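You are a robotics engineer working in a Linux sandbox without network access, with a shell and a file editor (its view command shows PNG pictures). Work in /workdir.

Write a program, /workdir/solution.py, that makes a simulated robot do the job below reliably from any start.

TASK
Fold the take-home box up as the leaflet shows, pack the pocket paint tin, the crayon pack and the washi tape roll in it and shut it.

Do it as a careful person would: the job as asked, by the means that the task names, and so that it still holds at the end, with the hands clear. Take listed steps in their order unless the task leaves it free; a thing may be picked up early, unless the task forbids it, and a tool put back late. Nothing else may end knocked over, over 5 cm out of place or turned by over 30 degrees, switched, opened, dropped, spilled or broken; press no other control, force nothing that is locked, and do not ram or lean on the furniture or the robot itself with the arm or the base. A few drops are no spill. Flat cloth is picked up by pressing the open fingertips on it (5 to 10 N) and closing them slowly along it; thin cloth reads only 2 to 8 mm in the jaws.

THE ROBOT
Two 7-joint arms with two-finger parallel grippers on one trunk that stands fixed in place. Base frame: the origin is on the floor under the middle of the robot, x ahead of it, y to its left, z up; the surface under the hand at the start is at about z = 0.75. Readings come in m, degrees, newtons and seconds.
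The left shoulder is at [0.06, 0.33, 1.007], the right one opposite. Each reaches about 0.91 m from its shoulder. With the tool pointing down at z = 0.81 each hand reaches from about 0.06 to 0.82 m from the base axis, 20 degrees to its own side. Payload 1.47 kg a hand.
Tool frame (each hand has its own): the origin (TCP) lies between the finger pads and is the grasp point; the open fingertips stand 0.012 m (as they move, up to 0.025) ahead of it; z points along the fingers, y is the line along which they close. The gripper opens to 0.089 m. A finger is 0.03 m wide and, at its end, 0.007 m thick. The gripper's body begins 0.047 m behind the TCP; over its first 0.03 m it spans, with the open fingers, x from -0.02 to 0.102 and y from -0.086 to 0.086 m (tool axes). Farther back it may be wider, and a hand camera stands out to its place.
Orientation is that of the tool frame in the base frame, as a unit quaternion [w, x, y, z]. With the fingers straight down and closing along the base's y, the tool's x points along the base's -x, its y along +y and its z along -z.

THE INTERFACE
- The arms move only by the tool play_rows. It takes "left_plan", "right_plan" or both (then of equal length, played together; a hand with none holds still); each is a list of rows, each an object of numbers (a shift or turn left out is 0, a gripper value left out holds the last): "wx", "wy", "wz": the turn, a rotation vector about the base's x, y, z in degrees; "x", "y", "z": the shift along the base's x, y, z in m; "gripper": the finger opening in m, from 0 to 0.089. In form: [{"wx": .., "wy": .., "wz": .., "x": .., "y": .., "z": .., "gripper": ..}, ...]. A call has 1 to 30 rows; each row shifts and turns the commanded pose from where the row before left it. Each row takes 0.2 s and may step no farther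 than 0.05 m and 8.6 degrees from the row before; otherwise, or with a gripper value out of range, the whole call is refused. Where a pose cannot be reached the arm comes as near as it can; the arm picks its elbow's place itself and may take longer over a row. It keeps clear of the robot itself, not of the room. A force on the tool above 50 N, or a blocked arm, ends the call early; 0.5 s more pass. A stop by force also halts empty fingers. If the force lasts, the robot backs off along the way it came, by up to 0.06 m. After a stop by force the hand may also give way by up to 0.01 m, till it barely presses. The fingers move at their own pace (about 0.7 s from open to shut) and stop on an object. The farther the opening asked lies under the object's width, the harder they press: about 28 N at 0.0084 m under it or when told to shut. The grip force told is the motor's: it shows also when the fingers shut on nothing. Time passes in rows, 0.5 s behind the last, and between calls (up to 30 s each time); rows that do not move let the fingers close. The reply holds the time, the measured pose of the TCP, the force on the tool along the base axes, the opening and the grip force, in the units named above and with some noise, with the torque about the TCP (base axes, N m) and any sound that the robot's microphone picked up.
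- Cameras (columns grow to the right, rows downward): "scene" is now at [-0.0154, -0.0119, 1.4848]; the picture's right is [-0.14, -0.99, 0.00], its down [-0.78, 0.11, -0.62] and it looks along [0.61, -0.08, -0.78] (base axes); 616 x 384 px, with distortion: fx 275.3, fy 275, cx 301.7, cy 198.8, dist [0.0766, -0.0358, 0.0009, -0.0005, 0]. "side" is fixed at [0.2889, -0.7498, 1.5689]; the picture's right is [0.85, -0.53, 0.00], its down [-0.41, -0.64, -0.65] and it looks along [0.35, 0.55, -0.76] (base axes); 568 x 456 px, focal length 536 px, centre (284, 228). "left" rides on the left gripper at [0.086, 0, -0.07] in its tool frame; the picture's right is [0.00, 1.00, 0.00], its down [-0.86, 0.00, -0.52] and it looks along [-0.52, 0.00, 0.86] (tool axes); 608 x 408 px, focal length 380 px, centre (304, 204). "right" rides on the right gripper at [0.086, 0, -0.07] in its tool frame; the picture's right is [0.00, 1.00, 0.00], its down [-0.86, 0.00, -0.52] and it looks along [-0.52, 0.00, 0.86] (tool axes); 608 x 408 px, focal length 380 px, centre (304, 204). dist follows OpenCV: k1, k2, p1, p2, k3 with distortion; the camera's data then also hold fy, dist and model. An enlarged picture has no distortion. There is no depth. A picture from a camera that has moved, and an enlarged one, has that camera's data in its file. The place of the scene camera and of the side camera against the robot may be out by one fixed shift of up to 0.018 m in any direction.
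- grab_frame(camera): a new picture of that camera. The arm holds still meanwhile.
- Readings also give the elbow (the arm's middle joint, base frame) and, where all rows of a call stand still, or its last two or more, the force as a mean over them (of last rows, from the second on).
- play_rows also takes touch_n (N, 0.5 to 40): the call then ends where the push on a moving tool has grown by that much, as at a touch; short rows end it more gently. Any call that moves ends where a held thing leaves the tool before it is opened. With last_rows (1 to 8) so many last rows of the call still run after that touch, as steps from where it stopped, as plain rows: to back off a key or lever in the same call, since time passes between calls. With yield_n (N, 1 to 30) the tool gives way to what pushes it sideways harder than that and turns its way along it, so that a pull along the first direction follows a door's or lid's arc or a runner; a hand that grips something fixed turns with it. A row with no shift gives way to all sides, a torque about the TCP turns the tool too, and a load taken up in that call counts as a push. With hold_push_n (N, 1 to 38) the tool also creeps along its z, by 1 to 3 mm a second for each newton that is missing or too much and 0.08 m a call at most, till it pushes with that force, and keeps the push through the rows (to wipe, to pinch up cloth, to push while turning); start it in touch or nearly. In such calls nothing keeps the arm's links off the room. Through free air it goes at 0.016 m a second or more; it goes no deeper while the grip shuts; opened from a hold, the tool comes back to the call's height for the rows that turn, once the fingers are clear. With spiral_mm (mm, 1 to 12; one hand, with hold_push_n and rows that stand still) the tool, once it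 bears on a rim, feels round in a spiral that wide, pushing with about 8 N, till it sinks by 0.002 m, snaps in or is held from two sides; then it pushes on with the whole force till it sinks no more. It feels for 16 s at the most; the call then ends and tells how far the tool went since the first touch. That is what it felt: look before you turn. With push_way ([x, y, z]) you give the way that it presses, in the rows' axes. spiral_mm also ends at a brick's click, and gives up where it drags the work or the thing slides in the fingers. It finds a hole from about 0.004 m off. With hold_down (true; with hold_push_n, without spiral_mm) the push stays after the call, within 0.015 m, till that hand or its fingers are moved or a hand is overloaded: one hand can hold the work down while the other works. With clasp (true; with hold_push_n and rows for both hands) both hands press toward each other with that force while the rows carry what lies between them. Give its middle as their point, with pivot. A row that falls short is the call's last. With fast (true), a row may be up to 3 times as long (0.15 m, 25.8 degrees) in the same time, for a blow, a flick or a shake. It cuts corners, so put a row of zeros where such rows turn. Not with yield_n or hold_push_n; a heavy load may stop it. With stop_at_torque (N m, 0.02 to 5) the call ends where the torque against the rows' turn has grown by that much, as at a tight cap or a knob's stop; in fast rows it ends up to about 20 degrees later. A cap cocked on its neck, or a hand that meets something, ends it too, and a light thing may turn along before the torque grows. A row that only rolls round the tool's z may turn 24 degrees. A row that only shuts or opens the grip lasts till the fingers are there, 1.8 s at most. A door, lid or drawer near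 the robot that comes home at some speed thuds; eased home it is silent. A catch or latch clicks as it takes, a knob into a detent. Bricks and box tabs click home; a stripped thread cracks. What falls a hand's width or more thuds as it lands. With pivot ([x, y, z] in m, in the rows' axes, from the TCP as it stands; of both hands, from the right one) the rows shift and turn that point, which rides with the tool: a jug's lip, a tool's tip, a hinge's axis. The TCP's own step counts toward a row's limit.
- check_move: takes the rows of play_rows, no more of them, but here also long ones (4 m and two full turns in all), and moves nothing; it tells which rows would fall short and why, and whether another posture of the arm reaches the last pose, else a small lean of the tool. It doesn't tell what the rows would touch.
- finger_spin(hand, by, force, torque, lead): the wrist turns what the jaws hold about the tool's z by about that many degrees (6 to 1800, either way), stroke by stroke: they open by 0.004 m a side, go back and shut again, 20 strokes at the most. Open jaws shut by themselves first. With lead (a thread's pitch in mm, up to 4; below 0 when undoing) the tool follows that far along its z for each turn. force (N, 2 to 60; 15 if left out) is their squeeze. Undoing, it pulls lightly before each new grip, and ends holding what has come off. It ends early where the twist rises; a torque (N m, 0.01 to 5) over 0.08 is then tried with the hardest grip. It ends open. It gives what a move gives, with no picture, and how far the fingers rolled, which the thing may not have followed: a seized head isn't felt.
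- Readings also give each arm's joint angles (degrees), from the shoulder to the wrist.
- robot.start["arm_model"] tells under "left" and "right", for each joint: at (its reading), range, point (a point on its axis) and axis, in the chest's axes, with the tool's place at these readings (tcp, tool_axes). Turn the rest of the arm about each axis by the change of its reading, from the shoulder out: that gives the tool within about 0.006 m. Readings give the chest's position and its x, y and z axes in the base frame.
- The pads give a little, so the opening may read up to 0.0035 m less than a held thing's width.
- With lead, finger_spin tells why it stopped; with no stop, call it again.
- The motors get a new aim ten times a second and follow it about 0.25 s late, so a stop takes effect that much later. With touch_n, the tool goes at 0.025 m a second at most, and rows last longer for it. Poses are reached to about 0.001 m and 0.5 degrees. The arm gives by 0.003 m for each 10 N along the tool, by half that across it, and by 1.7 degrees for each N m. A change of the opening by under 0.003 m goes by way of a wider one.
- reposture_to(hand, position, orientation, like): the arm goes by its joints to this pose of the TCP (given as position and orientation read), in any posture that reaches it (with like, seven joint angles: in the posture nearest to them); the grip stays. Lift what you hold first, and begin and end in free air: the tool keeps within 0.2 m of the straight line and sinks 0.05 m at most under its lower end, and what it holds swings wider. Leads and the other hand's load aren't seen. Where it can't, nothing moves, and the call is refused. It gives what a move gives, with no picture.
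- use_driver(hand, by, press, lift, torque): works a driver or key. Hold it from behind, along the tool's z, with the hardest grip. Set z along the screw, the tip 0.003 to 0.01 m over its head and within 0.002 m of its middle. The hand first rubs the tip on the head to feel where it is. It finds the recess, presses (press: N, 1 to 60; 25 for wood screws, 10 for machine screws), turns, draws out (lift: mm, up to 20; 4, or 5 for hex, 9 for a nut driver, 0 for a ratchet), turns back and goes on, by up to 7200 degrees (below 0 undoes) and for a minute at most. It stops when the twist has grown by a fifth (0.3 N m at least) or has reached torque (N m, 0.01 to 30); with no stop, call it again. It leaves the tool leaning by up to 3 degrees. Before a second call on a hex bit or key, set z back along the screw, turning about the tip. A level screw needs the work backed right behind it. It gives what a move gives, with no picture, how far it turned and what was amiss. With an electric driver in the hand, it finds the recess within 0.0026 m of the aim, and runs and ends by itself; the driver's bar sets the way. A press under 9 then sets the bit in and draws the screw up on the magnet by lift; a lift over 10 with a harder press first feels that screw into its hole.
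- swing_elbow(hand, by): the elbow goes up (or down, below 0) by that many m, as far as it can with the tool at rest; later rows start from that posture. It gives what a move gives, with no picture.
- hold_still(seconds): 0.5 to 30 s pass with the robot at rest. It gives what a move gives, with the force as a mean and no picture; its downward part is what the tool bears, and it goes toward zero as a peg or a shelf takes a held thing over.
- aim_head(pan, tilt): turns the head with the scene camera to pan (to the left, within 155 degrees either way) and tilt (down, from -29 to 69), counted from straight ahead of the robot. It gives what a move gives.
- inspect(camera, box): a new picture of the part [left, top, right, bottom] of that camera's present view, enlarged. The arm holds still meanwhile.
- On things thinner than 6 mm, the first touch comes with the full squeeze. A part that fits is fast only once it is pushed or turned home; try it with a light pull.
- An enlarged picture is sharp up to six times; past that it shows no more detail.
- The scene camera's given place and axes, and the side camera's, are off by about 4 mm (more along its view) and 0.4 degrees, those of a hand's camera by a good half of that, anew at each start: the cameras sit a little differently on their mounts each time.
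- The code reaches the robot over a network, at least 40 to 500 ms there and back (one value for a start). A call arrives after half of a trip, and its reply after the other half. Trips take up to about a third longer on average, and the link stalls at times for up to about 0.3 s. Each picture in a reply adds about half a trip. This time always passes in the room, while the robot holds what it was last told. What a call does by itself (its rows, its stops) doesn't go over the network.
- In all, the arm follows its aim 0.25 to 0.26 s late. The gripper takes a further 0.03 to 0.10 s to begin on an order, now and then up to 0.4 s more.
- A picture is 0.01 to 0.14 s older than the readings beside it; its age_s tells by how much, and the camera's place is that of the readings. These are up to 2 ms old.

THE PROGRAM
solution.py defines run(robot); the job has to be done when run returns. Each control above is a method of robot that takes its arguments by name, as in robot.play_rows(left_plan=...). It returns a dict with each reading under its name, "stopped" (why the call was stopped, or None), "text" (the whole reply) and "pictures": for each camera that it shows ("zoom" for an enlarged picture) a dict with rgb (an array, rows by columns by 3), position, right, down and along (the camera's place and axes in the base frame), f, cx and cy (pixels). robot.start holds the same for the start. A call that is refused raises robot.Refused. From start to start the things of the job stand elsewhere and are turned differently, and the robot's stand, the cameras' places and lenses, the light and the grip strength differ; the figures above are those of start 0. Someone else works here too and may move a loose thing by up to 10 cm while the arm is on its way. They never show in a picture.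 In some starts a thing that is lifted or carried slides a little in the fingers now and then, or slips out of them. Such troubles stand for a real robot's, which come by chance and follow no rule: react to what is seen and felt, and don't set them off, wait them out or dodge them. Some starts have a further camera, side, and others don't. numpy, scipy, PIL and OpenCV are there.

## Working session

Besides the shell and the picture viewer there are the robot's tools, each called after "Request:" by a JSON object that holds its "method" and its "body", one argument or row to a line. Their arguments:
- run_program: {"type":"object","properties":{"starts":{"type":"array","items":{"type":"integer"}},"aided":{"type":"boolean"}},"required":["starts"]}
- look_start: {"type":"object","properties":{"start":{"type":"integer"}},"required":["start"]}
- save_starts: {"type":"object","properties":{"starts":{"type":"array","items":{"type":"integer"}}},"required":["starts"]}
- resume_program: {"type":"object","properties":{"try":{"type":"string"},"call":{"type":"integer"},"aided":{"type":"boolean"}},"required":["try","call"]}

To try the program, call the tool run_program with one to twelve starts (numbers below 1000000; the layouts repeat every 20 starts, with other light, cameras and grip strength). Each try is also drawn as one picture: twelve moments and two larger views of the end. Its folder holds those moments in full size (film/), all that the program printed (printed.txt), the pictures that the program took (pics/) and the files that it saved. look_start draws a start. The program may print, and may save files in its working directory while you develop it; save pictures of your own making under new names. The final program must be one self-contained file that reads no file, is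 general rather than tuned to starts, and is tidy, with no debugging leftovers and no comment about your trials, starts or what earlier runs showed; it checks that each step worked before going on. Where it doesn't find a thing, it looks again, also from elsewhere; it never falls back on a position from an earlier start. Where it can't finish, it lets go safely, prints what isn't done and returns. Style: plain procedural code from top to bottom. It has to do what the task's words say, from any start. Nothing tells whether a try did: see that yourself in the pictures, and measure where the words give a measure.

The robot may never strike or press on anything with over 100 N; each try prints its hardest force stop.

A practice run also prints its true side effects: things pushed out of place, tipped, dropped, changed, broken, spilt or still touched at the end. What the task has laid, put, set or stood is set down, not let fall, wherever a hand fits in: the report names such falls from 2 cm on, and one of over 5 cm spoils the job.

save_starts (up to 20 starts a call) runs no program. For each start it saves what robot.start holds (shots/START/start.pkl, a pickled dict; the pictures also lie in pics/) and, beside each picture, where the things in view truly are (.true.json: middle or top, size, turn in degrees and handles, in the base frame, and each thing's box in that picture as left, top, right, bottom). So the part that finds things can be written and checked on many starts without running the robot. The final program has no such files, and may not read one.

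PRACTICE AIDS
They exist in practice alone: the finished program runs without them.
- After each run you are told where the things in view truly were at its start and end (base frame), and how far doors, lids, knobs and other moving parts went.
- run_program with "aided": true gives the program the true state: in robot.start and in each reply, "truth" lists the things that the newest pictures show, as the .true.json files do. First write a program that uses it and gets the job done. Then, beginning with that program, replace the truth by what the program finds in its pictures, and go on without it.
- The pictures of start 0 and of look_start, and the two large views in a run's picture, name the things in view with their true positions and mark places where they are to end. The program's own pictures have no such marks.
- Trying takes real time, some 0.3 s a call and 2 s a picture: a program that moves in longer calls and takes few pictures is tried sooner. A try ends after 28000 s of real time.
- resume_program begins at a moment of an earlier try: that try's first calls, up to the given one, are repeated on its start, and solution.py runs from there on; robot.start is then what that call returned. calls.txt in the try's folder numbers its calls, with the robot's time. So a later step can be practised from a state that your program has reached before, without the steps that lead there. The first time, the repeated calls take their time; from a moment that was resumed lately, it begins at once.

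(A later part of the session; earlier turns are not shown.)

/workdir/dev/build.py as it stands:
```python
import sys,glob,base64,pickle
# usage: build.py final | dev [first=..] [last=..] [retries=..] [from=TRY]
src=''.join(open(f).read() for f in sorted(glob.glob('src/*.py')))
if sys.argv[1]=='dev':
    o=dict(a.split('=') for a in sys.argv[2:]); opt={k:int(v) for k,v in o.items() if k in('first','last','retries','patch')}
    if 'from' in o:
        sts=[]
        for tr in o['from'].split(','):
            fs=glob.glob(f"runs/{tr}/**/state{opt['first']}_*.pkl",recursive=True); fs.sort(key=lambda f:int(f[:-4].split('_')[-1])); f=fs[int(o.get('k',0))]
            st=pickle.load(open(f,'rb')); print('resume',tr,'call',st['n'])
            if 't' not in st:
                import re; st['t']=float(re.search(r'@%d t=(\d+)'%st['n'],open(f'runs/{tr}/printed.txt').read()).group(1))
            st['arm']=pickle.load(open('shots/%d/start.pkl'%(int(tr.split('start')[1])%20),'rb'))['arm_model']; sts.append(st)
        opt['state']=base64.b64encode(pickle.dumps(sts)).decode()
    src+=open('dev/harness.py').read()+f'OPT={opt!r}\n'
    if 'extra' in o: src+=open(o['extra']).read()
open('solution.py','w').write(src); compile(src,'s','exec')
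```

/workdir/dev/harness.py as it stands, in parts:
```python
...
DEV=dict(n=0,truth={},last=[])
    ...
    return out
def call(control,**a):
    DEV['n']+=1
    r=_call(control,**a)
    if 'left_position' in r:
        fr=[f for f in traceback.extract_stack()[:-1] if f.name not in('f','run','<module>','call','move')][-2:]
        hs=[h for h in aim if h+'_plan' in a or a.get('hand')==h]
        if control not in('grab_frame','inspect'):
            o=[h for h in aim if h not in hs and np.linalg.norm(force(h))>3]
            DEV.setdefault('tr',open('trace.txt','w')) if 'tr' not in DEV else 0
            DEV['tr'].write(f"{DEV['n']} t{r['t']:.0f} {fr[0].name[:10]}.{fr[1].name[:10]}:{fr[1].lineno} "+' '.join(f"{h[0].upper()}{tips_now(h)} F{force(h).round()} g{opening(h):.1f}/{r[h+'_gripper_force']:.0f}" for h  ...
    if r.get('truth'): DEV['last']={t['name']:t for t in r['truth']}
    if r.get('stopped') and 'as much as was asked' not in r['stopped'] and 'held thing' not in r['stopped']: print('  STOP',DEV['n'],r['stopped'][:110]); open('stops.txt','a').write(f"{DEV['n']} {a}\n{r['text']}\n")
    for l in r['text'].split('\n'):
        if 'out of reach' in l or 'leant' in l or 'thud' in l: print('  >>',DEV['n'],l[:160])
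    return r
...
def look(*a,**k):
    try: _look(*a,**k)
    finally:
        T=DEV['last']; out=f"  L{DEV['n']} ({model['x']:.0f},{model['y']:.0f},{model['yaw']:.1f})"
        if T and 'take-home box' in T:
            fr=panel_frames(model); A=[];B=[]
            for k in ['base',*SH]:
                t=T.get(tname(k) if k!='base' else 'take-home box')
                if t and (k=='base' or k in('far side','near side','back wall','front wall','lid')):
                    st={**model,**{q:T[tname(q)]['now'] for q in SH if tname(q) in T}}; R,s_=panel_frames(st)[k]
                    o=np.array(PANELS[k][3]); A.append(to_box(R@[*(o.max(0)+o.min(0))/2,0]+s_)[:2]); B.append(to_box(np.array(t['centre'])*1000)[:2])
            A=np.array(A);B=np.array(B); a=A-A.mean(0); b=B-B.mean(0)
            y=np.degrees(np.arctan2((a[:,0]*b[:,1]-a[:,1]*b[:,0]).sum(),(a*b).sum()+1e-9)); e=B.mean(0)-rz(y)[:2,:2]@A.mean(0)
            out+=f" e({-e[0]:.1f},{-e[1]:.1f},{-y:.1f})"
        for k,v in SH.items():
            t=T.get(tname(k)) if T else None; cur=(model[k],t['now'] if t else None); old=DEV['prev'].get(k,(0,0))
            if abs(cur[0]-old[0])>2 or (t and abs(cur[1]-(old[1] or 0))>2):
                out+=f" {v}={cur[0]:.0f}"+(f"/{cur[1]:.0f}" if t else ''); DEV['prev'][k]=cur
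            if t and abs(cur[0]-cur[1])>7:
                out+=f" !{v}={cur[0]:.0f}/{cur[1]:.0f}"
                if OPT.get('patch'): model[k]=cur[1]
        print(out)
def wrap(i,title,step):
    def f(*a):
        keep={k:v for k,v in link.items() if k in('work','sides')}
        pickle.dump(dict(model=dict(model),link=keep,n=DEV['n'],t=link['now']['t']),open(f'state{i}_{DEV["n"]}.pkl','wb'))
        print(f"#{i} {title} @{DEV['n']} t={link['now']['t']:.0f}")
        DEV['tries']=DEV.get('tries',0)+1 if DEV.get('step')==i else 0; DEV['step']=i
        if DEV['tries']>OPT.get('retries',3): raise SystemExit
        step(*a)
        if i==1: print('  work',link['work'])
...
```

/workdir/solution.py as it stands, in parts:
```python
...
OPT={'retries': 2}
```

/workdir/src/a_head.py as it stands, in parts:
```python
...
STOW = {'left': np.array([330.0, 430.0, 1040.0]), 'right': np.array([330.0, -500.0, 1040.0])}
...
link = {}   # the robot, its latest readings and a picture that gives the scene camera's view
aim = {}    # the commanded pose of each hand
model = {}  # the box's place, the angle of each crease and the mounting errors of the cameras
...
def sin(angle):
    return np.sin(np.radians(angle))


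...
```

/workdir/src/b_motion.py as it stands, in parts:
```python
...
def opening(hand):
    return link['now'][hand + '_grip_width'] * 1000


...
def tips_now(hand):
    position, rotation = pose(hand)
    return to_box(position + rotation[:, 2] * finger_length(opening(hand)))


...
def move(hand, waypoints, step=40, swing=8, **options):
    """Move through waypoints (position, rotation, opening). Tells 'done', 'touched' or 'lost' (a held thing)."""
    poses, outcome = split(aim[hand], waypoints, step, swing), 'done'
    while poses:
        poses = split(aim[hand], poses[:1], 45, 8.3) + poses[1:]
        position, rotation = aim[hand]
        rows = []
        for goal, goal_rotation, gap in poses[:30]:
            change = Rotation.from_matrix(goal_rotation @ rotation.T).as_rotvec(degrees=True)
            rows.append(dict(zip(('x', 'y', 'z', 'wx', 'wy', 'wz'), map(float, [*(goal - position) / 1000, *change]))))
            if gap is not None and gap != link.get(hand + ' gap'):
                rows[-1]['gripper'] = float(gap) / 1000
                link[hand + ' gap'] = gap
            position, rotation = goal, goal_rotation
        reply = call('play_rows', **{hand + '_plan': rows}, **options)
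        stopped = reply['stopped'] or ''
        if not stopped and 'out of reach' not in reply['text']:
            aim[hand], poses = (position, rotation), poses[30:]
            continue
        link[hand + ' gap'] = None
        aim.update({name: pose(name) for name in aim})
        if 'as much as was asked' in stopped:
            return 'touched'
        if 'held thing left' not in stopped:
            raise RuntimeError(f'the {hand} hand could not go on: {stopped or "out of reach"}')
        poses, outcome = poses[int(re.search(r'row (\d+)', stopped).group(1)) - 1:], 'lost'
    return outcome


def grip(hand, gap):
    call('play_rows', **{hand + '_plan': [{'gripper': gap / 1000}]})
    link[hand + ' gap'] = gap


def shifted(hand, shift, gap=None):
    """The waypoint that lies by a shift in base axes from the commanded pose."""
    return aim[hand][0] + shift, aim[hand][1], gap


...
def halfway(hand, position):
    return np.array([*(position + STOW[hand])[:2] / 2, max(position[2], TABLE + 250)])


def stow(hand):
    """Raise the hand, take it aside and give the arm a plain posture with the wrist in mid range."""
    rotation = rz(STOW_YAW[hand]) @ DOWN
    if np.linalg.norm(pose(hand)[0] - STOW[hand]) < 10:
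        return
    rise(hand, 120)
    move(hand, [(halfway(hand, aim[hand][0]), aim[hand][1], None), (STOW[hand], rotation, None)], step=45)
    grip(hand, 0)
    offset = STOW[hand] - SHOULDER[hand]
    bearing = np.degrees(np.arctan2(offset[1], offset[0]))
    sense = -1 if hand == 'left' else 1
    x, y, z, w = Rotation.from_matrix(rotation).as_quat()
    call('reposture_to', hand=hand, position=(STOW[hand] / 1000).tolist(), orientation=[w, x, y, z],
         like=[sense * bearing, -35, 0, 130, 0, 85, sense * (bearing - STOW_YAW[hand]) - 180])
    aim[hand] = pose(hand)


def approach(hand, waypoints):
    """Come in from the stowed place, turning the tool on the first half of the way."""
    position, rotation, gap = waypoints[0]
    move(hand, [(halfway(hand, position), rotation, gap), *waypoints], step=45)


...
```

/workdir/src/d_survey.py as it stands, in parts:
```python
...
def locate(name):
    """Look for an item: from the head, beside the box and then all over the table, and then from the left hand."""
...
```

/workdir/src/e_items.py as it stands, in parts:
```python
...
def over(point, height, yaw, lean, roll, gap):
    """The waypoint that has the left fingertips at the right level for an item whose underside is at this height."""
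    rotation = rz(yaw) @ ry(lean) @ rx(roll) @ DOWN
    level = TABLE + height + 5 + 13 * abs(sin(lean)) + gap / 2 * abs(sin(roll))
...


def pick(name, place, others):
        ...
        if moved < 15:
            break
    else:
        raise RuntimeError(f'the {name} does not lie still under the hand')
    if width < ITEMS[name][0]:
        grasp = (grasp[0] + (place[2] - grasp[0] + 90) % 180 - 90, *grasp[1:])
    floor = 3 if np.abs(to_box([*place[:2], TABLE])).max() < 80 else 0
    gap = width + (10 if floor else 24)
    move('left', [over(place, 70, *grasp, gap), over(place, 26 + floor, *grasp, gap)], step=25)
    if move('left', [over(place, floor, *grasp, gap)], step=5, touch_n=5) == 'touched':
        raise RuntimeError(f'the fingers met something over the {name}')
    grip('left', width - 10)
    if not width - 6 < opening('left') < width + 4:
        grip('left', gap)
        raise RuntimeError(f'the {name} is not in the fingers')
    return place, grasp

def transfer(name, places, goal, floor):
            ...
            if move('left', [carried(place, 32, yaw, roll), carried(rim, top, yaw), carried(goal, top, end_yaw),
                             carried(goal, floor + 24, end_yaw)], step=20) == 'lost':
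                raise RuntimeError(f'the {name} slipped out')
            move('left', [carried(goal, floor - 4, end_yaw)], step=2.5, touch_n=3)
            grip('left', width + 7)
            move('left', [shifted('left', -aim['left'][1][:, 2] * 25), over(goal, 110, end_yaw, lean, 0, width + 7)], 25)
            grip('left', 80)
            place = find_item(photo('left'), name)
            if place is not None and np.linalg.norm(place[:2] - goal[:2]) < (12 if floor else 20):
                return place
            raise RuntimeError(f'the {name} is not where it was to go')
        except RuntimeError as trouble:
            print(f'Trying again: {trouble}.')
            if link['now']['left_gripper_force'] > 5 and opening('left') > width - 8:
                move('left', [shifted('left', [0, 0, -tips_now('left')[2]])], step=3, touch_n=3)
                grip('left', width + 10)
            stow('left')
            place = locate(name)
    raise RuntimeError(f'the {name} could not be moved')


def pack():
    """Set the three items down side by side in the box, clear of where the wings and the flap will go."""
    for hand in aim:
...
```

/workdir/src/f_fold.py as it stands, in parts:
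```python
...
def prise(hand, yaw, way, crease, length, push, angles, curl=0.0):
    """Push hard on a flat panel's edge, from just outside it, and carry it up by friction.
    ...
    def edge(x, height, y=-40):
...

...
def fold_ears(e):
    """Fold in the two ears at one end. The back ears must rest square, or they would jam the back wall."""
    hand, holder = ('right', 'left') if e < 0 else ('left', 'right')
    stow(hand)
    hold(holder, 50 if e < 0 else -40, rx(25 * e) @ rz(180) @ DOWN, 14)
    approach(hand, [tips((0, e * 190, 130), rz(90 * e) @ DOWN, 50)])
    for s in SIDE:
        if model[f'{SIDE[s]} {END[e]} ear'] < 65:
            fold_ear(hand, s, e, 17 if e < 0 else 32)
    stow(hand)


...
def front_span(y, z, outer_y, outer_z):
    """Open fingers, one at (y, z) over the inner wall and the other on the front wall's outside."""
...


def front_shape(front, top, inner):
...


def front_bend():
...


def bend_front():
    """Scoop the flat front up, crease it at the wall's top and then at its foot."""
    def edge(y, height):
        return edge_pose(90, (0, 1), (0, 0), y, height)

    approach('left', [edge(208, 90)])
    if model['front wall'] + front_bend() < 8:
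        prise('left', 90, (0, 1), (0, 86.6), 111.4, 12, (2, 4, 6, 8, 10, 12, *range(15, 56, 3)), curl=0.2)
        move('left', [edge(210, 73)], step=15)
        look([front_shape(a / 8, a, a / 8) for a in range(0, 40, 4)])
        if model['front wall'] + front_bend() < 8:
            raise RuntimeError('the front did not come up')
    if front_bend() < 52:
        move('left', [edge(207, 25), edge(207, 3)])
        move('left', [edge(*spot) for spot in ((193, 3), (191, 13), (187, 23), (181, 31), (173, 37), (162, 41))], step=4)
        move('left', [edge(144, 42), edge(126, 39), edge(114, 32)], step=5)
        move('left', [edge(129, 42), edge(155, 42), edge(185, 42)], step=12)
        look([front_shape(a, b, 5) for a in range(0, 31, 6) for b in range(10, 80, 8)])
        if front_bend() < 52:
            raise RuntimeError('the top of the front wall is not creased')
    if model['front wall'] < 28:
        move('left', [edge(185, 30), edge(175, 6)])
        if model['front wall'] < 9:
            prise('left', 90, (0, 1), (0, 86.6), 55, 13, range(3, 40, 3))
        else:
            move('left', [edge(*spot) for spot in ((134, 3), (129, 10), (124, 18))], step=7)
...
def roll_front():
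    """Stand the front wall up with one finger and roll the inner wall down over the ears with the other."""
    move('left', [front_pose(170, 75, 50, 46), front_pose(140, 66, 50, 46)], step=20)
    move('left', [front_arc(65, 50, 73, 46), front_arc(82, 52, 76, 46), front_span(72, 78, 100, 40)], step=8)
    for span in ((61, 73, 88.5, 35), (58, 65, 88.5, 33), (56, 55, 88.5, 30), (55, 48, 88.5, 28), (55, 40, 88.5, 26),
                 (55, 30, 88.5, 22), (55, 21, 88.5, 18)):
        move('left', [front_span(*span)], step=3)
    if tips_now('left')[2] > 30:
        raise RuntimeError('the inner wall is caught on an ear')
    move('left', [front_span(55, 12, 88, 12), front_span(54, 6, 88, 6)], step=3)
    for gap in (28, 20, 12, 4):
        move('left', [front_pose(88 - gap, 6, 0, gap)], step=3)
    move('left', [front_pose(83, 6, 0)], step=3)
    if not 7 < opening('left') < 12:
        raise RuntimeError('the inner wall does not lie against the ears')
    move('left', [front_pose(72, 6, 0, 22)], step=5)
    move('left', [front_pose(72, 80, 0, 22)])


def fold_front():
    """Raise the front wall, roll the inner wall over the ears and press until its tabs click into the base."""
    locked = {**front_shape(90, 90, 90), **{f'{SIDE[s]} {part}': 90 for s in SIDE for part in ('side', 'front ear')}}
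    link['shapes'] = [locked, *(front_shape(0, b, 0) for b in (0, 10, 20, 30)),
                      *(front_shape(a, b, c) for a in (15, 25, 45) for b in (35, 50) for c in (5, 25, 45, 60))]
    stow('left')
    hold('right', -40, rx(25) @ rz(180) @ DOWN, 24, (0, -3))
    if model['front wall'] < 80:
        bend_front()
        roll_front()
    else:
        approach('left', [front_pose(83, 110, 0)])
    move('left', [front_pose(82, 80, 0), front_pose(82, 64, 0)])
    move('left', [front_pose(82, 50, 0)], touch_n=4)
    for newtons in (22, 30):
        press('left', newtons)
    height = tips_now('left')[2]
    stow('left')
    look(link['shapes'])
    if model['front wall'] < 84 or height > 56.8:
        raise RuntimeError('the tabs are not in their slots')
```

```bash
cd /workdir; ls runs/068_start0/pics | sed -n 9,60p | grep png | tr '\n' ' '; cat dev/mont.py; ls runs/062_start16/pics | grep left.png | tr '\n' ' '; grep -n "Trying" -B3 runs/062_start16/printed.txt
```

```text
012_scene.png 015_right.png 019_right.png 023_right.png 029_zoom.png 030_scene.png 031_zoom.png 032_zoom.png 033_zoom.png 034_scene.png 038_left.png 049_left.png 055_zoom.png 059_left.png 069_zoom.png 073_left.png 084_left.png 088_left.png 099_left.png 102_left.png 113_left.png 119_zoom.png 127_zoom.png 144_zoom.png 157_zoom.png 164_zoom.png import sys
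from PIL import Image, ImageDraw
out=sys.argv[1]; cols=int(sys.argv[2]); sc=float(sys.argv[3]); fs=sys.argv[4:]
ims=[Image.open(f).convert('RGB') for f in fs]
ims=[i.resize((int(i.width*sc),int(i.height*sc)),Image.LANCZOS) for i in ims]
w=max(i.width for i in ims); h=max(i.height for i in ims)
W=Image.new('RGB',(w*cols,h*((len(ims)+cols-1)//cols)))
for k,i in enumerate(ims):
    ImageDraw.Draw(i).text((3,3),fs[k].split('/')[-1],fill=(255,255,0)); W.paste(i,((k%cols)*w,(k//cols)*h))
W.save(out)
000_left.png 360_left.png 370_left.png 373_left.png 384_left.png 392_left.png 402_left.png 405_left.png 414_left.png 52-  L304 (414,-164,-6.7) e(0.8,1.6,-0.0) !B=90/73 !C=90/106 lid=15 fl=57/56
53-#12 pack the items @304 t=544
54-  L314 (411,-162,-6.1) e(0.9,1.7,-0.1) lid=15/17 wF=92/91 wN=88/89
55:Trying again: the crayon pack is not where it was to go.
```

```bash
cd /workdir; P=runs/068_start0/pics; Q=runs/062_start16/pics; python dev/mont.py pics/m.png 3 0.7 $P/038_left.png $P/049_left.png $P/059_left.png $P/073_left.png $Q/384_left.png $Q/402_left.png
```

```text
(no output)
```

View /workdir/pics/m.png

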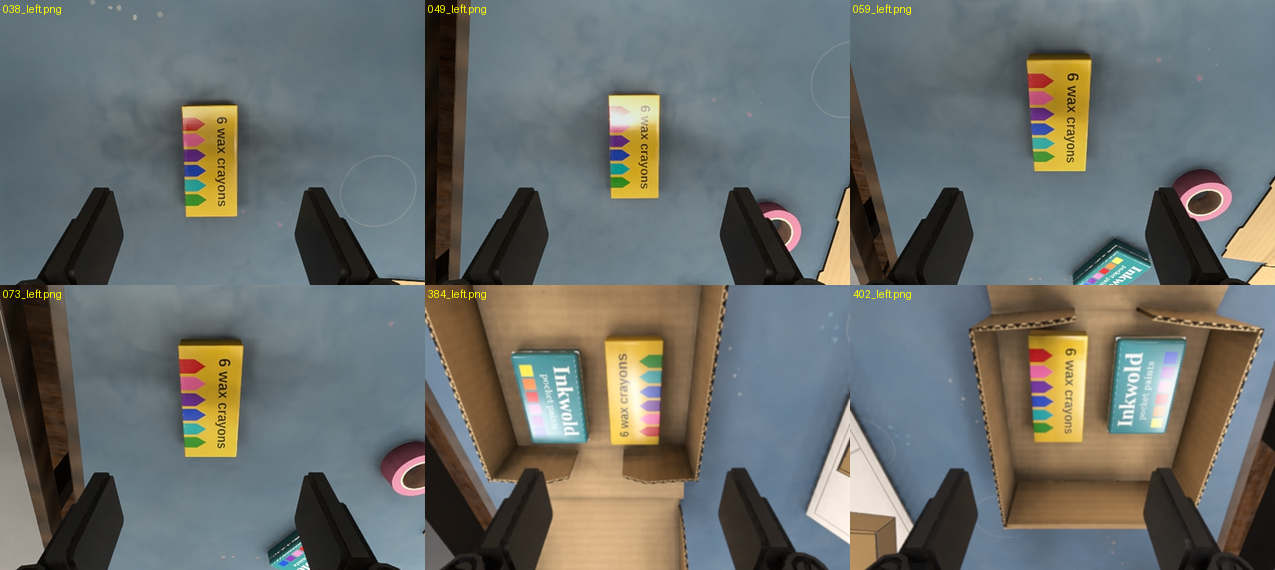

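```bash
cd /workdir; python - <<'E'
s=open('src/f_fold.py').read()
a=s.index("    approach('left', [edge(208, 90)])"); b=s.index("        move('left', [edge(129, 42), edge(155, 42)")
s=s[:a]+'''    approach('left', [edge(208, 90)])
    if front_bend() < 52:
        if model['front wall'] + front_bend() < 20:
            prise('left', 90, (0, 1), (0, 139.7), 58.3, 15, range(3, 46, 3))
        else:
            height = 53 * sin(model['front wall']) + 58 * sin(model['front wall'] + front_bend())
            move('left', [edge(208, height - 8), edge(181, max(31, height - 8))], step=7)
        move('left', [edge(162, 41), edge(144, 42), edge(126, 39), edge(114, 32)], step=5)
'''+s[b:]
s=s.replace("look([front_shape(a, b, 5) for a in range(0, 31, 6) for b in range(10, 80, 8)])","look([front_shape(a, b, b / 12) for a in range(0, 31, 6) for b in range(0, 80, 8)])")
s=s.replace('''    """Scoop the flat front up, crease it at the wall's top and then at its foot."""''','''    """Crease the flat front at the wall's top while its foot is still stiff, and then at its foot."""''')
s=s.replace('''    for span in ((61, 73, 88.5, 35), (58, 65, 88.5, 33), (56, 55, 88.5, 30), (55, 48, 88.5, 28), (55, 40, 88.5, 26),
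                 (55, 30, 88.5, 22), (55, 21, 88.5, 18)):
        move('left', [front_span(*span)], step=3)
''','''    for y, z, outer_z in ((48, 79, 40), (44, 66, 36), (43, 55, 32), (45, 44, 28), (49, 35, 24), (54, 27, 21), (55, 21, 18)):
        move('left', [front_span(y, z, 88.5, outer_z)], step=3)
''')
s=s.replace("17 if e < 0 else 32","17 if e < 0 else 24")
open('src/f_fold.py','w').write(s)

s=open('src/b_motion.py').read()
s=s.replace('''def call(control''','''class OutOfReach(RuntimeError):
    pass


def call(control''')
s=s.replace('''        if 'held thing left' not in stopped:
            raise RuntimeError(f'the {hand} hand could not go on: {stopped or "out of reach"}')
''','''        if not stopped:
            raise OutOfReach(f'the {hand} hand cannot reach there')
        if 'held thing left' not in stopped:
            raise RuntimeError(f'the {hand} hand was {stopped}')
''')
s=s.replace('''    move(hand, [(halfway(hand, aim[hand][0]), aim[hand][1], None), (STOW[hand], rotation, None)], step=45)
''','''    with suppress(OutOfReach):
        move(hand, [(halfway(hand, aim[hand][0]), aim[hand][1], None), (STOW[hand], rotation, None)], step=45)
''')
open('src/b_motion.py','w').write(s)
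s=open('src/a_head.py').read()
s=s.replace("import re\n","import re\nfrom contextlib import suppress\n")
open('src/a_head.py','w').write(s)

s=open('src/e_items.py').read()
s=s.replace('''            stow('left')
            place = locate(name)
            continue
        moved''','''            stow('left')
            seen = locate(name)
        moved''')
s=s.replace("    move('left', [over(place, 70, *grasp, gap), over(place, 26 + floor, *grasp, gap)], step=25)","    move('left', [over(place, height, *grasp, gap) for height in (100, 60, 26 + floor)], step=30)")
s=s.replace('''            if place is not None and np.linalg.norm(place[:2] - goal[:2]) < (12 if floor else 20):
                return place
            raise RuntimeError(f'the {name} is not where it was to go')
        except RuntimeError as trouble:
            print(f'Trying again: {trouble}.')
            if link['now']['left_gripper_force'] > 5 and opening('left') > width - 8:
                move('left', [shifted('left', [0, 0, -tips_now('left')[2]])], step=3, touch_n=3)
                grip('left', width + 10)
            stow('left')
            place = locate(name)
''','''        except RuntimeError as trouble:
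            print(f'Trying again: {trouble}.')
            if link['now']['left_gripper_force'] > 5 and opening('left') > width - 8:
                move('left', [shifted('left', [0, 0, -tips_now('left')[2]])], step=3, touch_n=3)
                grip('left', width + 10)
            place = None
        if place is None:
            stow('left')
            place = locate(name)
        if np.linalg.norm(place[:2] - goal[:2]) < (12 if floor else 20):
            return place
''')
open('src/e_items.py','w').write(s)

s=open('dev/harness.py').read()
s=s.replace("        print(out)\n","        open('looks.txt','a').write(out+'\\n')\n        if OPT.get('v'): print(out)\n")
s=s.replace('''        print(f"#{i} {title} @{DEV['n']} t={link['now']['t']:.0f}")
''','''        out=f"#{i} {title} @{DEV['n']} t={link['now']['t']:.0f}"; open('looks.txt','a').write(out+'\\n')
        if OPT.get('v'): print(out)
''')
s=s.replace("if 'out of reach' in l or 'leant' in l or 'thud' in l: print('  >>',DEV['n'],l[:160])","if 'out of reach' in l or 'leant' in l or 'thud' in l: print('  >>',DEV['n'],l[:160]); open('stops.txt','a').write(f\"{DEV['n']} {a}\\n{r['text']}\\n\")")
s=s.replace("print('  STOP',DEV['n'],r['stopped'][:110]); ","")
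open('dev/harness.py','w').write(s)
s=open('dev/build.py').read()
s=s.replace("'retries','patch')","'retries','patch','v')")
open('dev/build.py','w').write(s)
E
python dev/build.py dev first=6 last=7 retries=1 v=1 from=068_start11,068_start1,068_start6
```

```text
resume 068_start11 call 157
resume 068_start1 call 159
resume 068_start6 call 127
```

Request:
{"method": "resume_program", "body": {
  "try": "068_start11",
  "call": 157,
  "aided": true
}}

```text
start 11: the program ran to its end; ended at 420 s after 104 calls; force stops 0; side effects: none; picture: runs/069_start11/film.png
truly, at the start (base frame, m): take-home box middle [0.43, -0.298, 0.751], turned -169.0 degrees; pocket paint tin middle [0.39, 0.173, 0.759], turned -114.0 degrees; take-home box inside top [0.431, -0.299, 0.753], turned -169.0 degrees; crayon pack middle [0.566, -0.051, 0.759], turned 10.0 degrees; washi tape roll middle [0.297, -0.018, 0.759], turned 42.0 degrees; take-home box inner wall middle [0.398, -0.128, 0.751], turned to -0.0 degrees (shut 90.0, open 0.0); take-home box right side middle [0.324, -0.318, 0.751], turned to -0.0 degrees (shut 90.0, open 0.0); take-home box wall top middle [0.404, -0.157, 0.751], turned to -0.0 degrees (shut 90.0, open 0.0); take-home box right back ear middle [0.345, -0.428, 0.751], turned to 0.0 degrees (shut 90.0, open 0.0); take-home box back wall middle [0.452, -0.409, 0.751], turned to -0.0 degrees (shut 90.0, open 0.0); take-home box left front ear middle [0.516, -0.167, 0.751], turned to -0.0 degrees (shut 90.0, open 0.0); take-home box right front ear middle [0.303, -0.207, 0.751], turned to -0.0 degrees (shut 90.0, open 0.0); take-home box front wall middle [0.409, -0.186, 0.751], turned to -0.0 degrees (shut 90.0, open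 0.0); take-home box left side middle [0.537, -0.277, 0.751], turned to -0.0 degrees (shut 90.0, open 0.0); take-home box left back ear middle [0.558, -0.388, 0.751], turned to 0.0 degrees (shut 90.0, open 0.0); take-home box lid middle [0.472, -0.515, 0.751], turned to 0.0 degrees (shut 90.0, open 0.0)
truly, at the end (base frame, m): take-home box middle [0.435, -0.14, 0.751], turned -171.0 degrees; pocket paint tin middle [0.39, 0.173, 0.759], turned -114.0 degrees; take-home box inside top [0.435, -0.142, 0.753], turned -171.0 degrees; crayon pack middle [0.639, 0.041, 0.759], turned 10.0 degrees; washi tape roll middle [0.294, 0.104, 0.759], turned 41.0 degrees; take-home box right lid wing middle [0.373, -0.377, 0.752], turned to 0.0 degrees (shut 90.0, open 0.0); take-home box lid flap middle [0.485, -0.461, 0.752], turned to 0.0 degrees (shut 90.0, open 0.0); take-home box lid middle [0.469, -0.359, 0.752], turned to -0.0 degrees (shut 90.0, open 0.0); take-home box right back ear middle [0.392, -0.233, 0.783], turned to 85.8 degrees (shut 90.0, open 0.0); take-home box back wall middle [0.452, -0.252, 0.752], turned to 0.0 degrees (shut 90.0, open 0.0); take-home box left lid wing middle [0.566, -0.347, 0.752], turned to 0.0 degrees (shut 90.0, open 0.0); folded painting t-shirt middle [0.639, 0.525, 0.781], turned -89.0 degrees; take-home box left back ear middle [0.504, -0.215, 0.782], turned to 86.2 degrees (shut 90.0, open 0.0); folded painting t-shirt middle [0.642, 0.53, 0.76], turned -91.0 degrees; take-home box right side middle [0.35, -0.154, 0.778], turned to 80.2 degrees (shut 90.0, open 0.0)
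truly, parts that move: take-home box inner wall turns from 90 (shut) to 0 (open) degrees: -0 at the start, -0 to 117.6 on the way, 61.1 at the end; take-home box right side turns from 90 (shut) to 0 (open) degrees: -0 at the start, -0 to 159.1 on the way, 80.2 at the end; take-home box wall top turns from 90 (shut) to 0 (open) degrees: -0 at the start, -0 to 21.3 on the way, 7.4 at the end; take-home box right back ear turns from 90 (shut) to 0 (open) degrees: 0 at the start, -70.3 to 163.9 on the way, 85.8 at the end; take-home box back wall turns from 90 (shut) to 0 (open) degrees: -0 at the start, -0.4 to 0.2 on the way, 0 at the end; take-home box left front ear turns from 90 (shut) to 0 (open) degrees: -0 at the start, -57.6 to 154.2 on the way, 80.6 at the end; take-home box right front ear turns from 90 (shut) to 0 (open) degrees: -0 at the start, -70.3 to 156.4 on the way, 82.9 at the end; take-home box front wall turns from 90 (shut) to 0 (open) degrees: -0 at the start, -0 to 90.7 on the way, 51 at the end
#6 fold the front ears @158 t=250
  L164 (434,-138,8.8) e(-1.6,1.1,-0.0) sF=82 sN=80/81 efF=-29 efN=-32 ebF=86/86 ebN=86/86
  L169 (434,-138,8.8) e(-1.6,1.0,0.0) sF=82/81 efF=-29/-30 efN=-32/-31
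  L176 (434,-138,8.8) e(-1.4,1.3,-0.0) efN=83/83
  L182 (434,-138,8.7) e(-1.5,1.1,-0.0) efF=80/81
#7 fold and lock the front wall @186 t=301
  L190 (434,-138,8.7) e(-1.7,1.0,-0.1)
  L199 (434,-139,8.9) e(-1.7,0.9,-0.1) B=57/8 !B=57/8 C=7/59 !C=7/59
  L210 (435,-140,8.7) e(-0.8,0.4,-0.2) A=29/36 !A=29/36 B=68/8 !B=68/8 C=3/58 !C=3/58 sF=80/79 sN=78/79
Could not fold and lock the front wall: the inner wall is caught on an ear.
  L232 (434,-140,8.8) e(-0.9,0.6,-0.2) A=46 B=31 C=41 sF=82
#7 fold and lock the front wall @232 t=372
  L233 (434,-140,8.8) e(-1.1,0.7,-0.1) A=49 B=27 C=39
  L238 (434,-140,8.9) e(-1.3,0.5,-0.1) A=49/50 B=26/7 !B=26/7 C=38/59 !C=38/59 sF=82/81 efF=78/81 efN=81/83
Could not fold and lock the front wall: the inner wall is caught on an ear.
  L261 (434,-140,8.8) e(-1.0,0.7,-0.1) A=47 B=48 C=23
#7 fold and lock the front wall @261 t=420
dev stop
```

Request:
{"method": "resume_program", "body": {
  "try": "068_start1",
  "call": 159,
  "aided": true
}}

```text
start 1: the program ran to its end; ended at 468 s after 108 calls; force stops 0; side effects: none; picture: runs/070_start1/film.png
truly, at the start (base frame, m): take-home box middle [0.473, -0.179, 0.751], turned 141.0 degrees; pocket paint tin middle [0.453, 0.156, 0.759], turned -111.0 degrees; take-home box inside top [0.472, -0.18, 0.753], turned 141.0 degrees; crayon pack middle [0.603, 0.113, 0.759], turned -110.0 degrees; washi tape roll middle [0.384, 0.069, 0.759], turned -89.0 degrees; take-home box right side middle [0.389, -0.111, 0.751], turned to -0.0 degrees (shut 90.0, open 0.0); take-home box back wall middle [0.402, -0.267, 0.751], turned to -0.0 degrees (shut 90.0, open 0.0); take-home box right back ear middle [0.318, -0.199, 0.751], turned to 0.0 degrees (shut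 90.0, open 0.0); take-home box right front ear middle [0.459, -0.024, 0.751], turned to -0.0 degrees (shut 90.0, open 0.0); take-home box left side middle [0.557, -0.247, 0.751], turned to -0.0 degrees (shut 90.0, open 0.0); take-home box front wall middle [0.544, -0.091, 0.751], turned to -0.0 degrees (shut 90.0, open 0.0); take-home box left back ear middle [0.486, -0.334, 0.751], turned to 0.0 degrees (shut 90.0, open 0.0); take-home box wall top middle [0.563, -0.068, 0.751], turned to -0.0 degrees (shut 90.0, open 0.0); take-home box inner wall middle [0.581, -0.045, 0.751], turned to -0.0 degrees (shut 90.0, open 0.0); take-home box lid middle [0.334, -0.351, 0.751], turned to -0.0 degrees (shut 90.0, open 0.0); take-home box right lid wing middle [0.256, -0.293, 0.751], turned to 0.0 degrees (shut 90.0, open 0.0)
truly, at the end (base frame, m): take-home box middle [0.43, -0.134, 0.751], turned 179.0 degrees; pocket paint tin middle [0.454, 0.191, 0.759], turned -111.0 degrees; take-home box inside top [0.43, -0.136, 0.753], turned 179.0 degrees; crayon pack middle [0.603, 0.113, 0.759], turned -110.0 degrees; washi tape roll middle [0.347, 0.149, 0.759], turned -89.0 degrees; take-home box lid flap middle [0.426, -0.459, 0.752], turned to 0.0 degrees (shut 90.0, open 0.0); take-home box right lid wing middle [0.33, -0.358, 0.752], turned to 0.0 degrees (shut 90.0, open 0.0); take-home box lid middle [0.427, -0.356, 0.752], turned to -0.2 degrees (shut 90.0, open 0.0); take-home box left lid wing middle [0.525, -0.36, 0.752], turned to 0.0 degrees (shut 90.0, open 0.0); take-home box right back ear middle [0.374, -0.219, 0.781], turned to 86.4 degrees (shut 90.0, open 0.0); take-home box back wall middle [0.429, -0.248, 0.752], turned to 0.1 degrees (shut 90.0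, open 0.0); take-home box left back ear middle [0.485, -0.22, 0.781], turned to 86.1 degrees (shut 90.0, open 0.0)
truly, parts that move: take-home box right side turns from 90 (shut) to 0 (open) degrees: -0 at the start, -0 to 159.6 on the way, 84.1 at the end; take-home box back wall turns from 90 (shut) to 0 (open) degrees: -0 at the start, -0 to 0.2 on the way, 0.1 at the end; take-home box right back ear turns from 90 (shut) to 0 (open) degrees: 0 at the start, -72.8 to 163.7 on the way, 86.4 at the end; take-home box right front ear turns from 90 (shut) to 0 (open) degrees: -0 at the start, -72.9 to 154.4 on the way, 82.9 at the end; take-home box left side turns from 90 (shut) to 0 (open) degrees: -0 at the start, -0 to 157.3 on the way, 82.9 at the end; take-home box front wall turns from 90 (shut) to 0 (open) degrees: -0 at the start, -0.1 to 90.8 on the way, 51.7 at the end; take-home box left back ear turns from 90 (shut) to 0 (open) degrees: 0 at the start, -63 to 163.8 on the way, 86.1 at the end; take-home box wall top turns from 90 (shut) to 0 (open) degrees: -0 at the start, -0 to 58.2 on the way, 27.1 at the end
#6 fold the front ears @160 t=287
  L166 (430,-133,-0.5) e(0.2,1.3,-0.0) sF=84 sN=82 efF=-32 efN=-34 ebF=87/86 ebN=89/87
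  L171 (430,-133,-0.5) e(-0.3,1.2,0.2) sF=84/82 sN=82/84 efF=-32/-32 efN=-34/-34
  L178 (431,-133,-0.5) e(-0.1,1.2,0.2) efN=81/83
  L184 (431,-132,-0.5) e(-0.4,0.9,0.2) efF=81/81
#7 fold and lock the front wall @188 t=341
  L191 (431,-132,-0.4) e(-0.3,0.9,0.2)
  L201 (431,-134,-0.3) e(-0.3,1.3,0.2) B=57/3 !B=57/3 C=7/62 !C=7/62
  L211 (433,-137,-1.2) e(0.7,1.1,0.1) A=27/33 B=67/3 !B=67/3 C=3/62 !C=3/62 sF=83/80 sN=80/82
Could not fold and lock the front wall: the front wall did not come up.
  L222 (431,-135,-1.0) e(1.0,1.7,-0.0) B=47 C=23 efN=84
#7 fold and lock the front wall @222 t=397
  L223 (431,-135,-1.0) e(0.7,1.7,0.0) A=30 B=44
  L229 (431,-135,-0.9) e(-0.0,1.7,-0.0) A=31/33 B=42/3 !B=42/3 C=23/62 !C=23/62 efN=82/83
  L261 (430,-133,-0.4) e(-0.2,1.4,0.1) A=51/52 B=52/27 !B=52/27 C=47/72 !C=47/72 sF=85/83 sN=82/84
Could not fold and lock the front wall: the tabs are not in their slots.
  L267 (430,-133,-0.4) e(-0.4,1.5,0.3) efN=86
#7 fold and lock the front wall @267 t=468
dev stop
```

```bash
cd /workdir; python - <<'E'
s=open('src/f_fold.py').read()
a=s.index("        if model['front wall'] + front_bend() < 20:"); b=s.index("        move('left', [edge(129, 42), edge(155, 42)")
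s=s[:a]+'''        if model['front wall'] + front_bend() < 12:
            prise('left', 90, (0, 1), (0, 86.6), 111.4, 12, range(2, 37, 2), curl=0.2)
            move('left', [edge(207, 45)], step=15)
        move('left', [edge(207, 25), edge(207, 3)], step=25)
        move('left', [edge(*spot) for spot in ((193, 3), (191, 13), (187, 23), (181, 31), (173, 37), (162, 41))], step=4)
        move('left', [edge(144, 42), edge(126, 39), edge(114, 32)], step=5)
'''+s[b:]
open('src/f_fold.py','w').write(s)
E
python dev/build.py dev first=7 last=7 retries=1 v=1 from=069_start11,070_start1
```

```text
resume 069_start11 call 186
resume 070_start1 call 188
```

Request:
{"method": "resume_program", "body": {
  "try": "069_start11",
  "call": 186,
  "aided": true
}}

```text
start 11: the program ran to its end; ended at 387 s after 58 calls; force stops 0; side effects: kit box is still touched; picture: runs/071_start11/film.png
truly, at the start (base frame, m): take-home box middle [0.43, -0.298, 0.751], turned -169.0 degrees; pocket paint tin middle [0.39, 0.173, 0.759], turned -114.0 degrees; take-home box inside top [0.431, -0.299, 0.753], turned -169.0 degrees; crayon pack middle [0.566, -0.051, 0.759], turned 10.0 degrees; washi tape roll middle [0.297, -0.018, 0.759], turned 42.0 degrees; take-home box inner wall middle [0.398, -0.128, 0.751], turned to -0.0 degrees (shut 90.0, open 0.0); take-home box right side middle [0.324, -0.318, 0.751], turned to -0.0 degrees (shut 90.0, open 0.0); take-home box wall top middle [0.404, -0.157, 0.751], turned to -0.0 degrees (shut 90.0, open 0.0); take-home box right back ear middle [0.345, -0.428, 0.751], turned to 0.0 degrees (shut 90.0, open 0.0); take-home box back wall middle [0.452, -0.409, 0.751], turned to -0.0 degrees (shut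 90.0, open 0.0); take-home box left front ear middle [0.516, -0.167, 0.751], turned to -0.0 degrees (shut 90.0, open 0.0); take-home box right front ear middle [0.303, -0.207, 0.751], turned to -0.0 degrees (shut 90.0, open 0.0); take-home box front wall middle [0.409, -0.186, 0.751], turned to -0.0 degrees (shut 90.0, open 0.0); take-home box left side middle [0.537, -0.277, 0.751], turned to -0.0 degrees (shut 90.0, open 0.0); take-home box left back ear middle [0.558, -0.388, 0.751], turned to 0.0 degrees (shut 90.0, open 0.0); take-home box lid middle [0.472, -0.515, 0.751], turned to 0.0 degrees (shut 90.0, open 0.0)
truly, at the end (base frame, m): take-home box middle [0.436, -0.139, 0.751], turned -171.0 degrees; pocket paint tin middle [0.39, 0.173, 0.759], turned -114.0 degrees; take-home box inside top [0.436, -0.14, 0.753], turned -171.0 degrees; crayon pack middle [0.639, 0.041, 0.759], turned 10.0 degrees; washi tape roll middle [0.294, 0.104, 0.759], turned 41.0 degrees; take-home box right back ear middle [0.397, -0.231, 0.778], turned to 85.8 degrees (shut 90.0, open 0.0); take-home box left back ear middle [0.501, -0.214, 0.778], turned to 86.3 degrees (shut 90.0, open 0.0); take-home box back wall middle [0.454, -0.25, 0.752], turned to 0.3 degrees (shut 90.0, open 0.0); take-home box right side middle [0.355, -0.151, 0.778], turned to 89.4 degrees (shut 90.0, open 0.0); take-home box left side middle [0.517, -0.126, 0.778], turned to 89.4 degrees (shut 90.0, open 0.0); take-home box inner wall middle [0.423, -0.06, 0.778], turned to 87.5 degrees (shut 90.0, open 0.0); take-home box wall top middle [0.423, -0.056, 0.804], turned to 91.8 degrees (shut 90.0, open 0.0); take-home box front wall middle [0.422, -0.053, 0.778], turned to 89.5 degrees (shut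 90.0, open 0.0); take-home box right front ear middle [0.371, -0.064, 0.778], turned to 89.6 degrees (shut 90.0, open 0.0); take-home box lid middle [0.47, -0.357, 0.752], turned to -0.3 degrees (shut 90.0, open 0.0); take-home box right lid wing middle [0.374, -0.376, 0.752], turned to 0.0 degrees (shut 90.0, open 0.0)
truly, parts that move: take-home box inner wall turns from 90 (shut) to 0 (open) degrees: -0 at the start, -0 to 109.3 on the way, 87.5 at the end; take-home box right side turns from 90 (shut) to 0 (open) degrees: -0 at the start, -0 to 91.5 on the way, 89.4 at the end; take-home box wall top turns from 90 (shut) to 0 (open) degrees: -0 at the start, -0 to 122.3 on the way, 91.8 at the end; take-home box right back ear turns from 90 (shut) to 0 (open) degrees: 0 at the start, 0 to 85.9 on the way, 85.8 at the end; take-home box back wall turns from 90 (shut) to 0 (open) degrees: -0 at the start, -0 to 0.3 on the way, 0.3 at the end; take-home box left front ear turns from 90 (shut) to 0 (open) degrees: -0 at the start, -0 to 112.1 on the way, 89.6 at the end; take-home box right front ear turns from 90 (shut) to 0 (open) degrees: -0 at the start, -31.4 to 156.4 on the way, 89.6 at the end; take-home box front wall turns from 90 (shut) to 0 (open) degrees: -0 at the start, -0 to 91.1 on the way, 89.5 at the end
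#7 fold and lock the front wall @187 t=301
  L190 (434,-138,8.7) e(-1.6,1.1,-0.1) sF=82/81 sN=79/80 efF=80/81 efN=82/83 ebF=86/86 ebN=86/86
  L202 (433,-138,8.9) e(-2.1,1.0,0.0) A=3/1 B=57/60 C=6/4
  L214 (434,-139,8.9) e(-1.8,0.8,0.0) A=37/35 sF=79/79
  L244 (434,-138,9.0) e(-1.8,0.6,0.0) A=89/90 B=90/92 C=90/88 sF=90/89 sN=89/89 efF=90/90 efN=90/90
The box is folded, packed and shut.
```

Request:
{"method": "resume_program", "body": {
  "try": "070_start1",
  "call": 188,
  "aided": true
}}

```text
start 1: the program ran to its end; ended at 436 s after 57 calls; force stops 0; side effects: kit box is still touched; picture: runs/072_start1/film.png
truly, at the start (base frame, m): take-home box middle [0.473, -0.179, 0.751], turned 141.0 degrees; pocket paint tin middle [0.453, 0.156, 0.759], turned -111.0 degrees; take-home box inside top [0.472, -0.18, 0.753], turned 141.0 degrees; crayon pack middle [0.603, 0.113, 0.759], turned -110.0 degrees; washi tape roll middle [0.384, 0.069, 0.759], turned -89.0 degrees; take-home box right side middle [0.389, -0.111, 0.751], turned to -0.0 degrees (shut 90.0, open 0.0); take-home box back wall middle [0.402, -0.267, 0.751], turned to -0.0 degrees (shut 90.0, open 0.0); take-home box right back ear middle [0.318, -0.199, 0.751], turned to 0.0 degrees (shut 90.0, open 0.0); take-home box right front ear middle [0.459, -0.024, 0.751], turned to -0.0 degrees (shut 90.0, open 0.0); take-home box left side middle [0.557, -0.247, 0.751], turned to -0.0 degrees (shut 90.0, open 0.0); take-home box front wall middle [0.544, -0.091, 0.751], turned to -0.0 degrees (shut 90.0, open 0.0); take-home box left back ear middle [0.486, -0.334, 0.751], turned to 0.0 degrees (shut 90.0, open 0.0); take-home box wall top middle [0.563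, -0.068, 0.751], turned to -0.0 degrees (shut 90.0, open 0.0); take-home box inner wall middle [0.581, -0.045, 0.751], turned to -0.0 degrees (shut 90.0, open 0.0); take-home box lid middle [0.334, -0.351, 0.751], turned to -0.0 degrees (shut 90.0, open 0.0); take-home box right lid wing middle [0.256, -0.293, 0.751], turned to 0.0 degrees (shut 90.0, open 0.0)
truly, at the end (base frame, m): take-home box middle [0.431, -0.133, 0.751], turned 180.0 degrees; pocket paint tin middle [0.454, 0.191, 0.759], turned -111.0 degrees; take-home box inside top [0.431, -0.135, 0.753], turned 180.0 degrees; crayon pack middle [0.603, 0.113, 0.759], turned -110.0 degrees; washi tape roll middle [0.347, 0.149, 0.759], turned -89.0 degrees; take-home box left back ear middle [0.483, -0.218, 0.778], turned to 86.1 degrees (shut 90.0, open 0.0); take-home box right back ear middle [0.378, -0.218, 0.778], turned to 86.5 degrees (shut 90.0, open 0.0); take-home box back wall middle [0.431, -0.246, 0.752], turned to 0.2 degrees (shut 90.0, open 0.0); take-home box left side middle [0.513, -0.133, 0.778], turned to 89.5 degrees (shut 90.0, open 0.0); take-home box right side middle [0.349, -0.133, 0.778], turned to 89.5 degrees (shut 90.0, open 0.0); take-home box inner wall middle [0.432, -0.053, 0.778], turned to 87.3 degrees (shut 90.0, open 0.0); take-home box wall top middle [0.432, -0.049, 0.804], turned to 91.9 degrees (shut 90.0, open 0.0); take-home box front wall middle [0.432, -0.046, 0.778], turned to 89.5 degrees (shut 90.0, open 0.0); take-home box left front ear middle [0.484, -0.05, 0.778], turned to 89.6 degrees (shut 90.0, open 0.0); take-home box right front ear middle [0.379, -0.049, 0.778], turned to 89.6 degrees (shut 90.0, open 0.0); take-home box lid middle [0.43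, -0.354, 0.752], turned to -0.3 degrees (shut 90.0, open 0.0)
truly, parts that move: take-home box right side turns from 90 (shut) to 0 (open) degrees: -0 at the start, -0 to 90.8 on the way, 89.5 at the end; take-home box back wall turns from 90 (shut) to 0 (open) degrees: -0 at the start, -0 to 0.3 on the way, 0.2 at the end; take-home box right back ear turns from 90 (shut) to 0 (open) degrees: 0 at the start, 0 to 86.6 on the way, 86.5 at the end; take-home box right front ear turns from 90 (shut) to 0 (open) degrees: -0 at the start, -34 to 154.4 on the way, 89.6 at the end; take-home box left side turns from 90 (shut) to 0 (open) degrees: -0 at the start, -0 to 91.4 on the way, 89.5 at the end; take-home box front wall turns from 90 (shut) to 0 (open) degrees: -0 at the start, -0 to 90.6 on the way, 89.5 at the end; take-home box left back ear turns from 90 (shut) to 0 (open) degrees: 0 at the start, 0 to 86.3 on the way, 86.1 at the end; take-home box wall top turns from 90 (shut) to 0 (open) degrees: -0 at the start, -0 to 120.5 on the way, 91.9 at the end
#7 fold and lock the front wall @189 t=341
  L192 (431,-132,-0.4) e(-0.2,0.9,0.2) sF=85/83 sN=82/84 efF=81/81 efN=81/83 ebF=87/86 ebN=89/86
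  L204 (431,-133,-0.4) e(0.1,1.1,0.1) B=59/60 C=7/3
  L216 (431,-134,-0.3) e(-0.3,1.2,0.3) A=37/34 B=55/60 sF=81/80
  L245 (431,-132,-0.1) e(-0.2,1.2,0.1) A=90/90 B=90/92 C=90/87 sF=91/90 sN=88/90 efF=90/90 efN=90/90
The box is folded, packed and shut.
```

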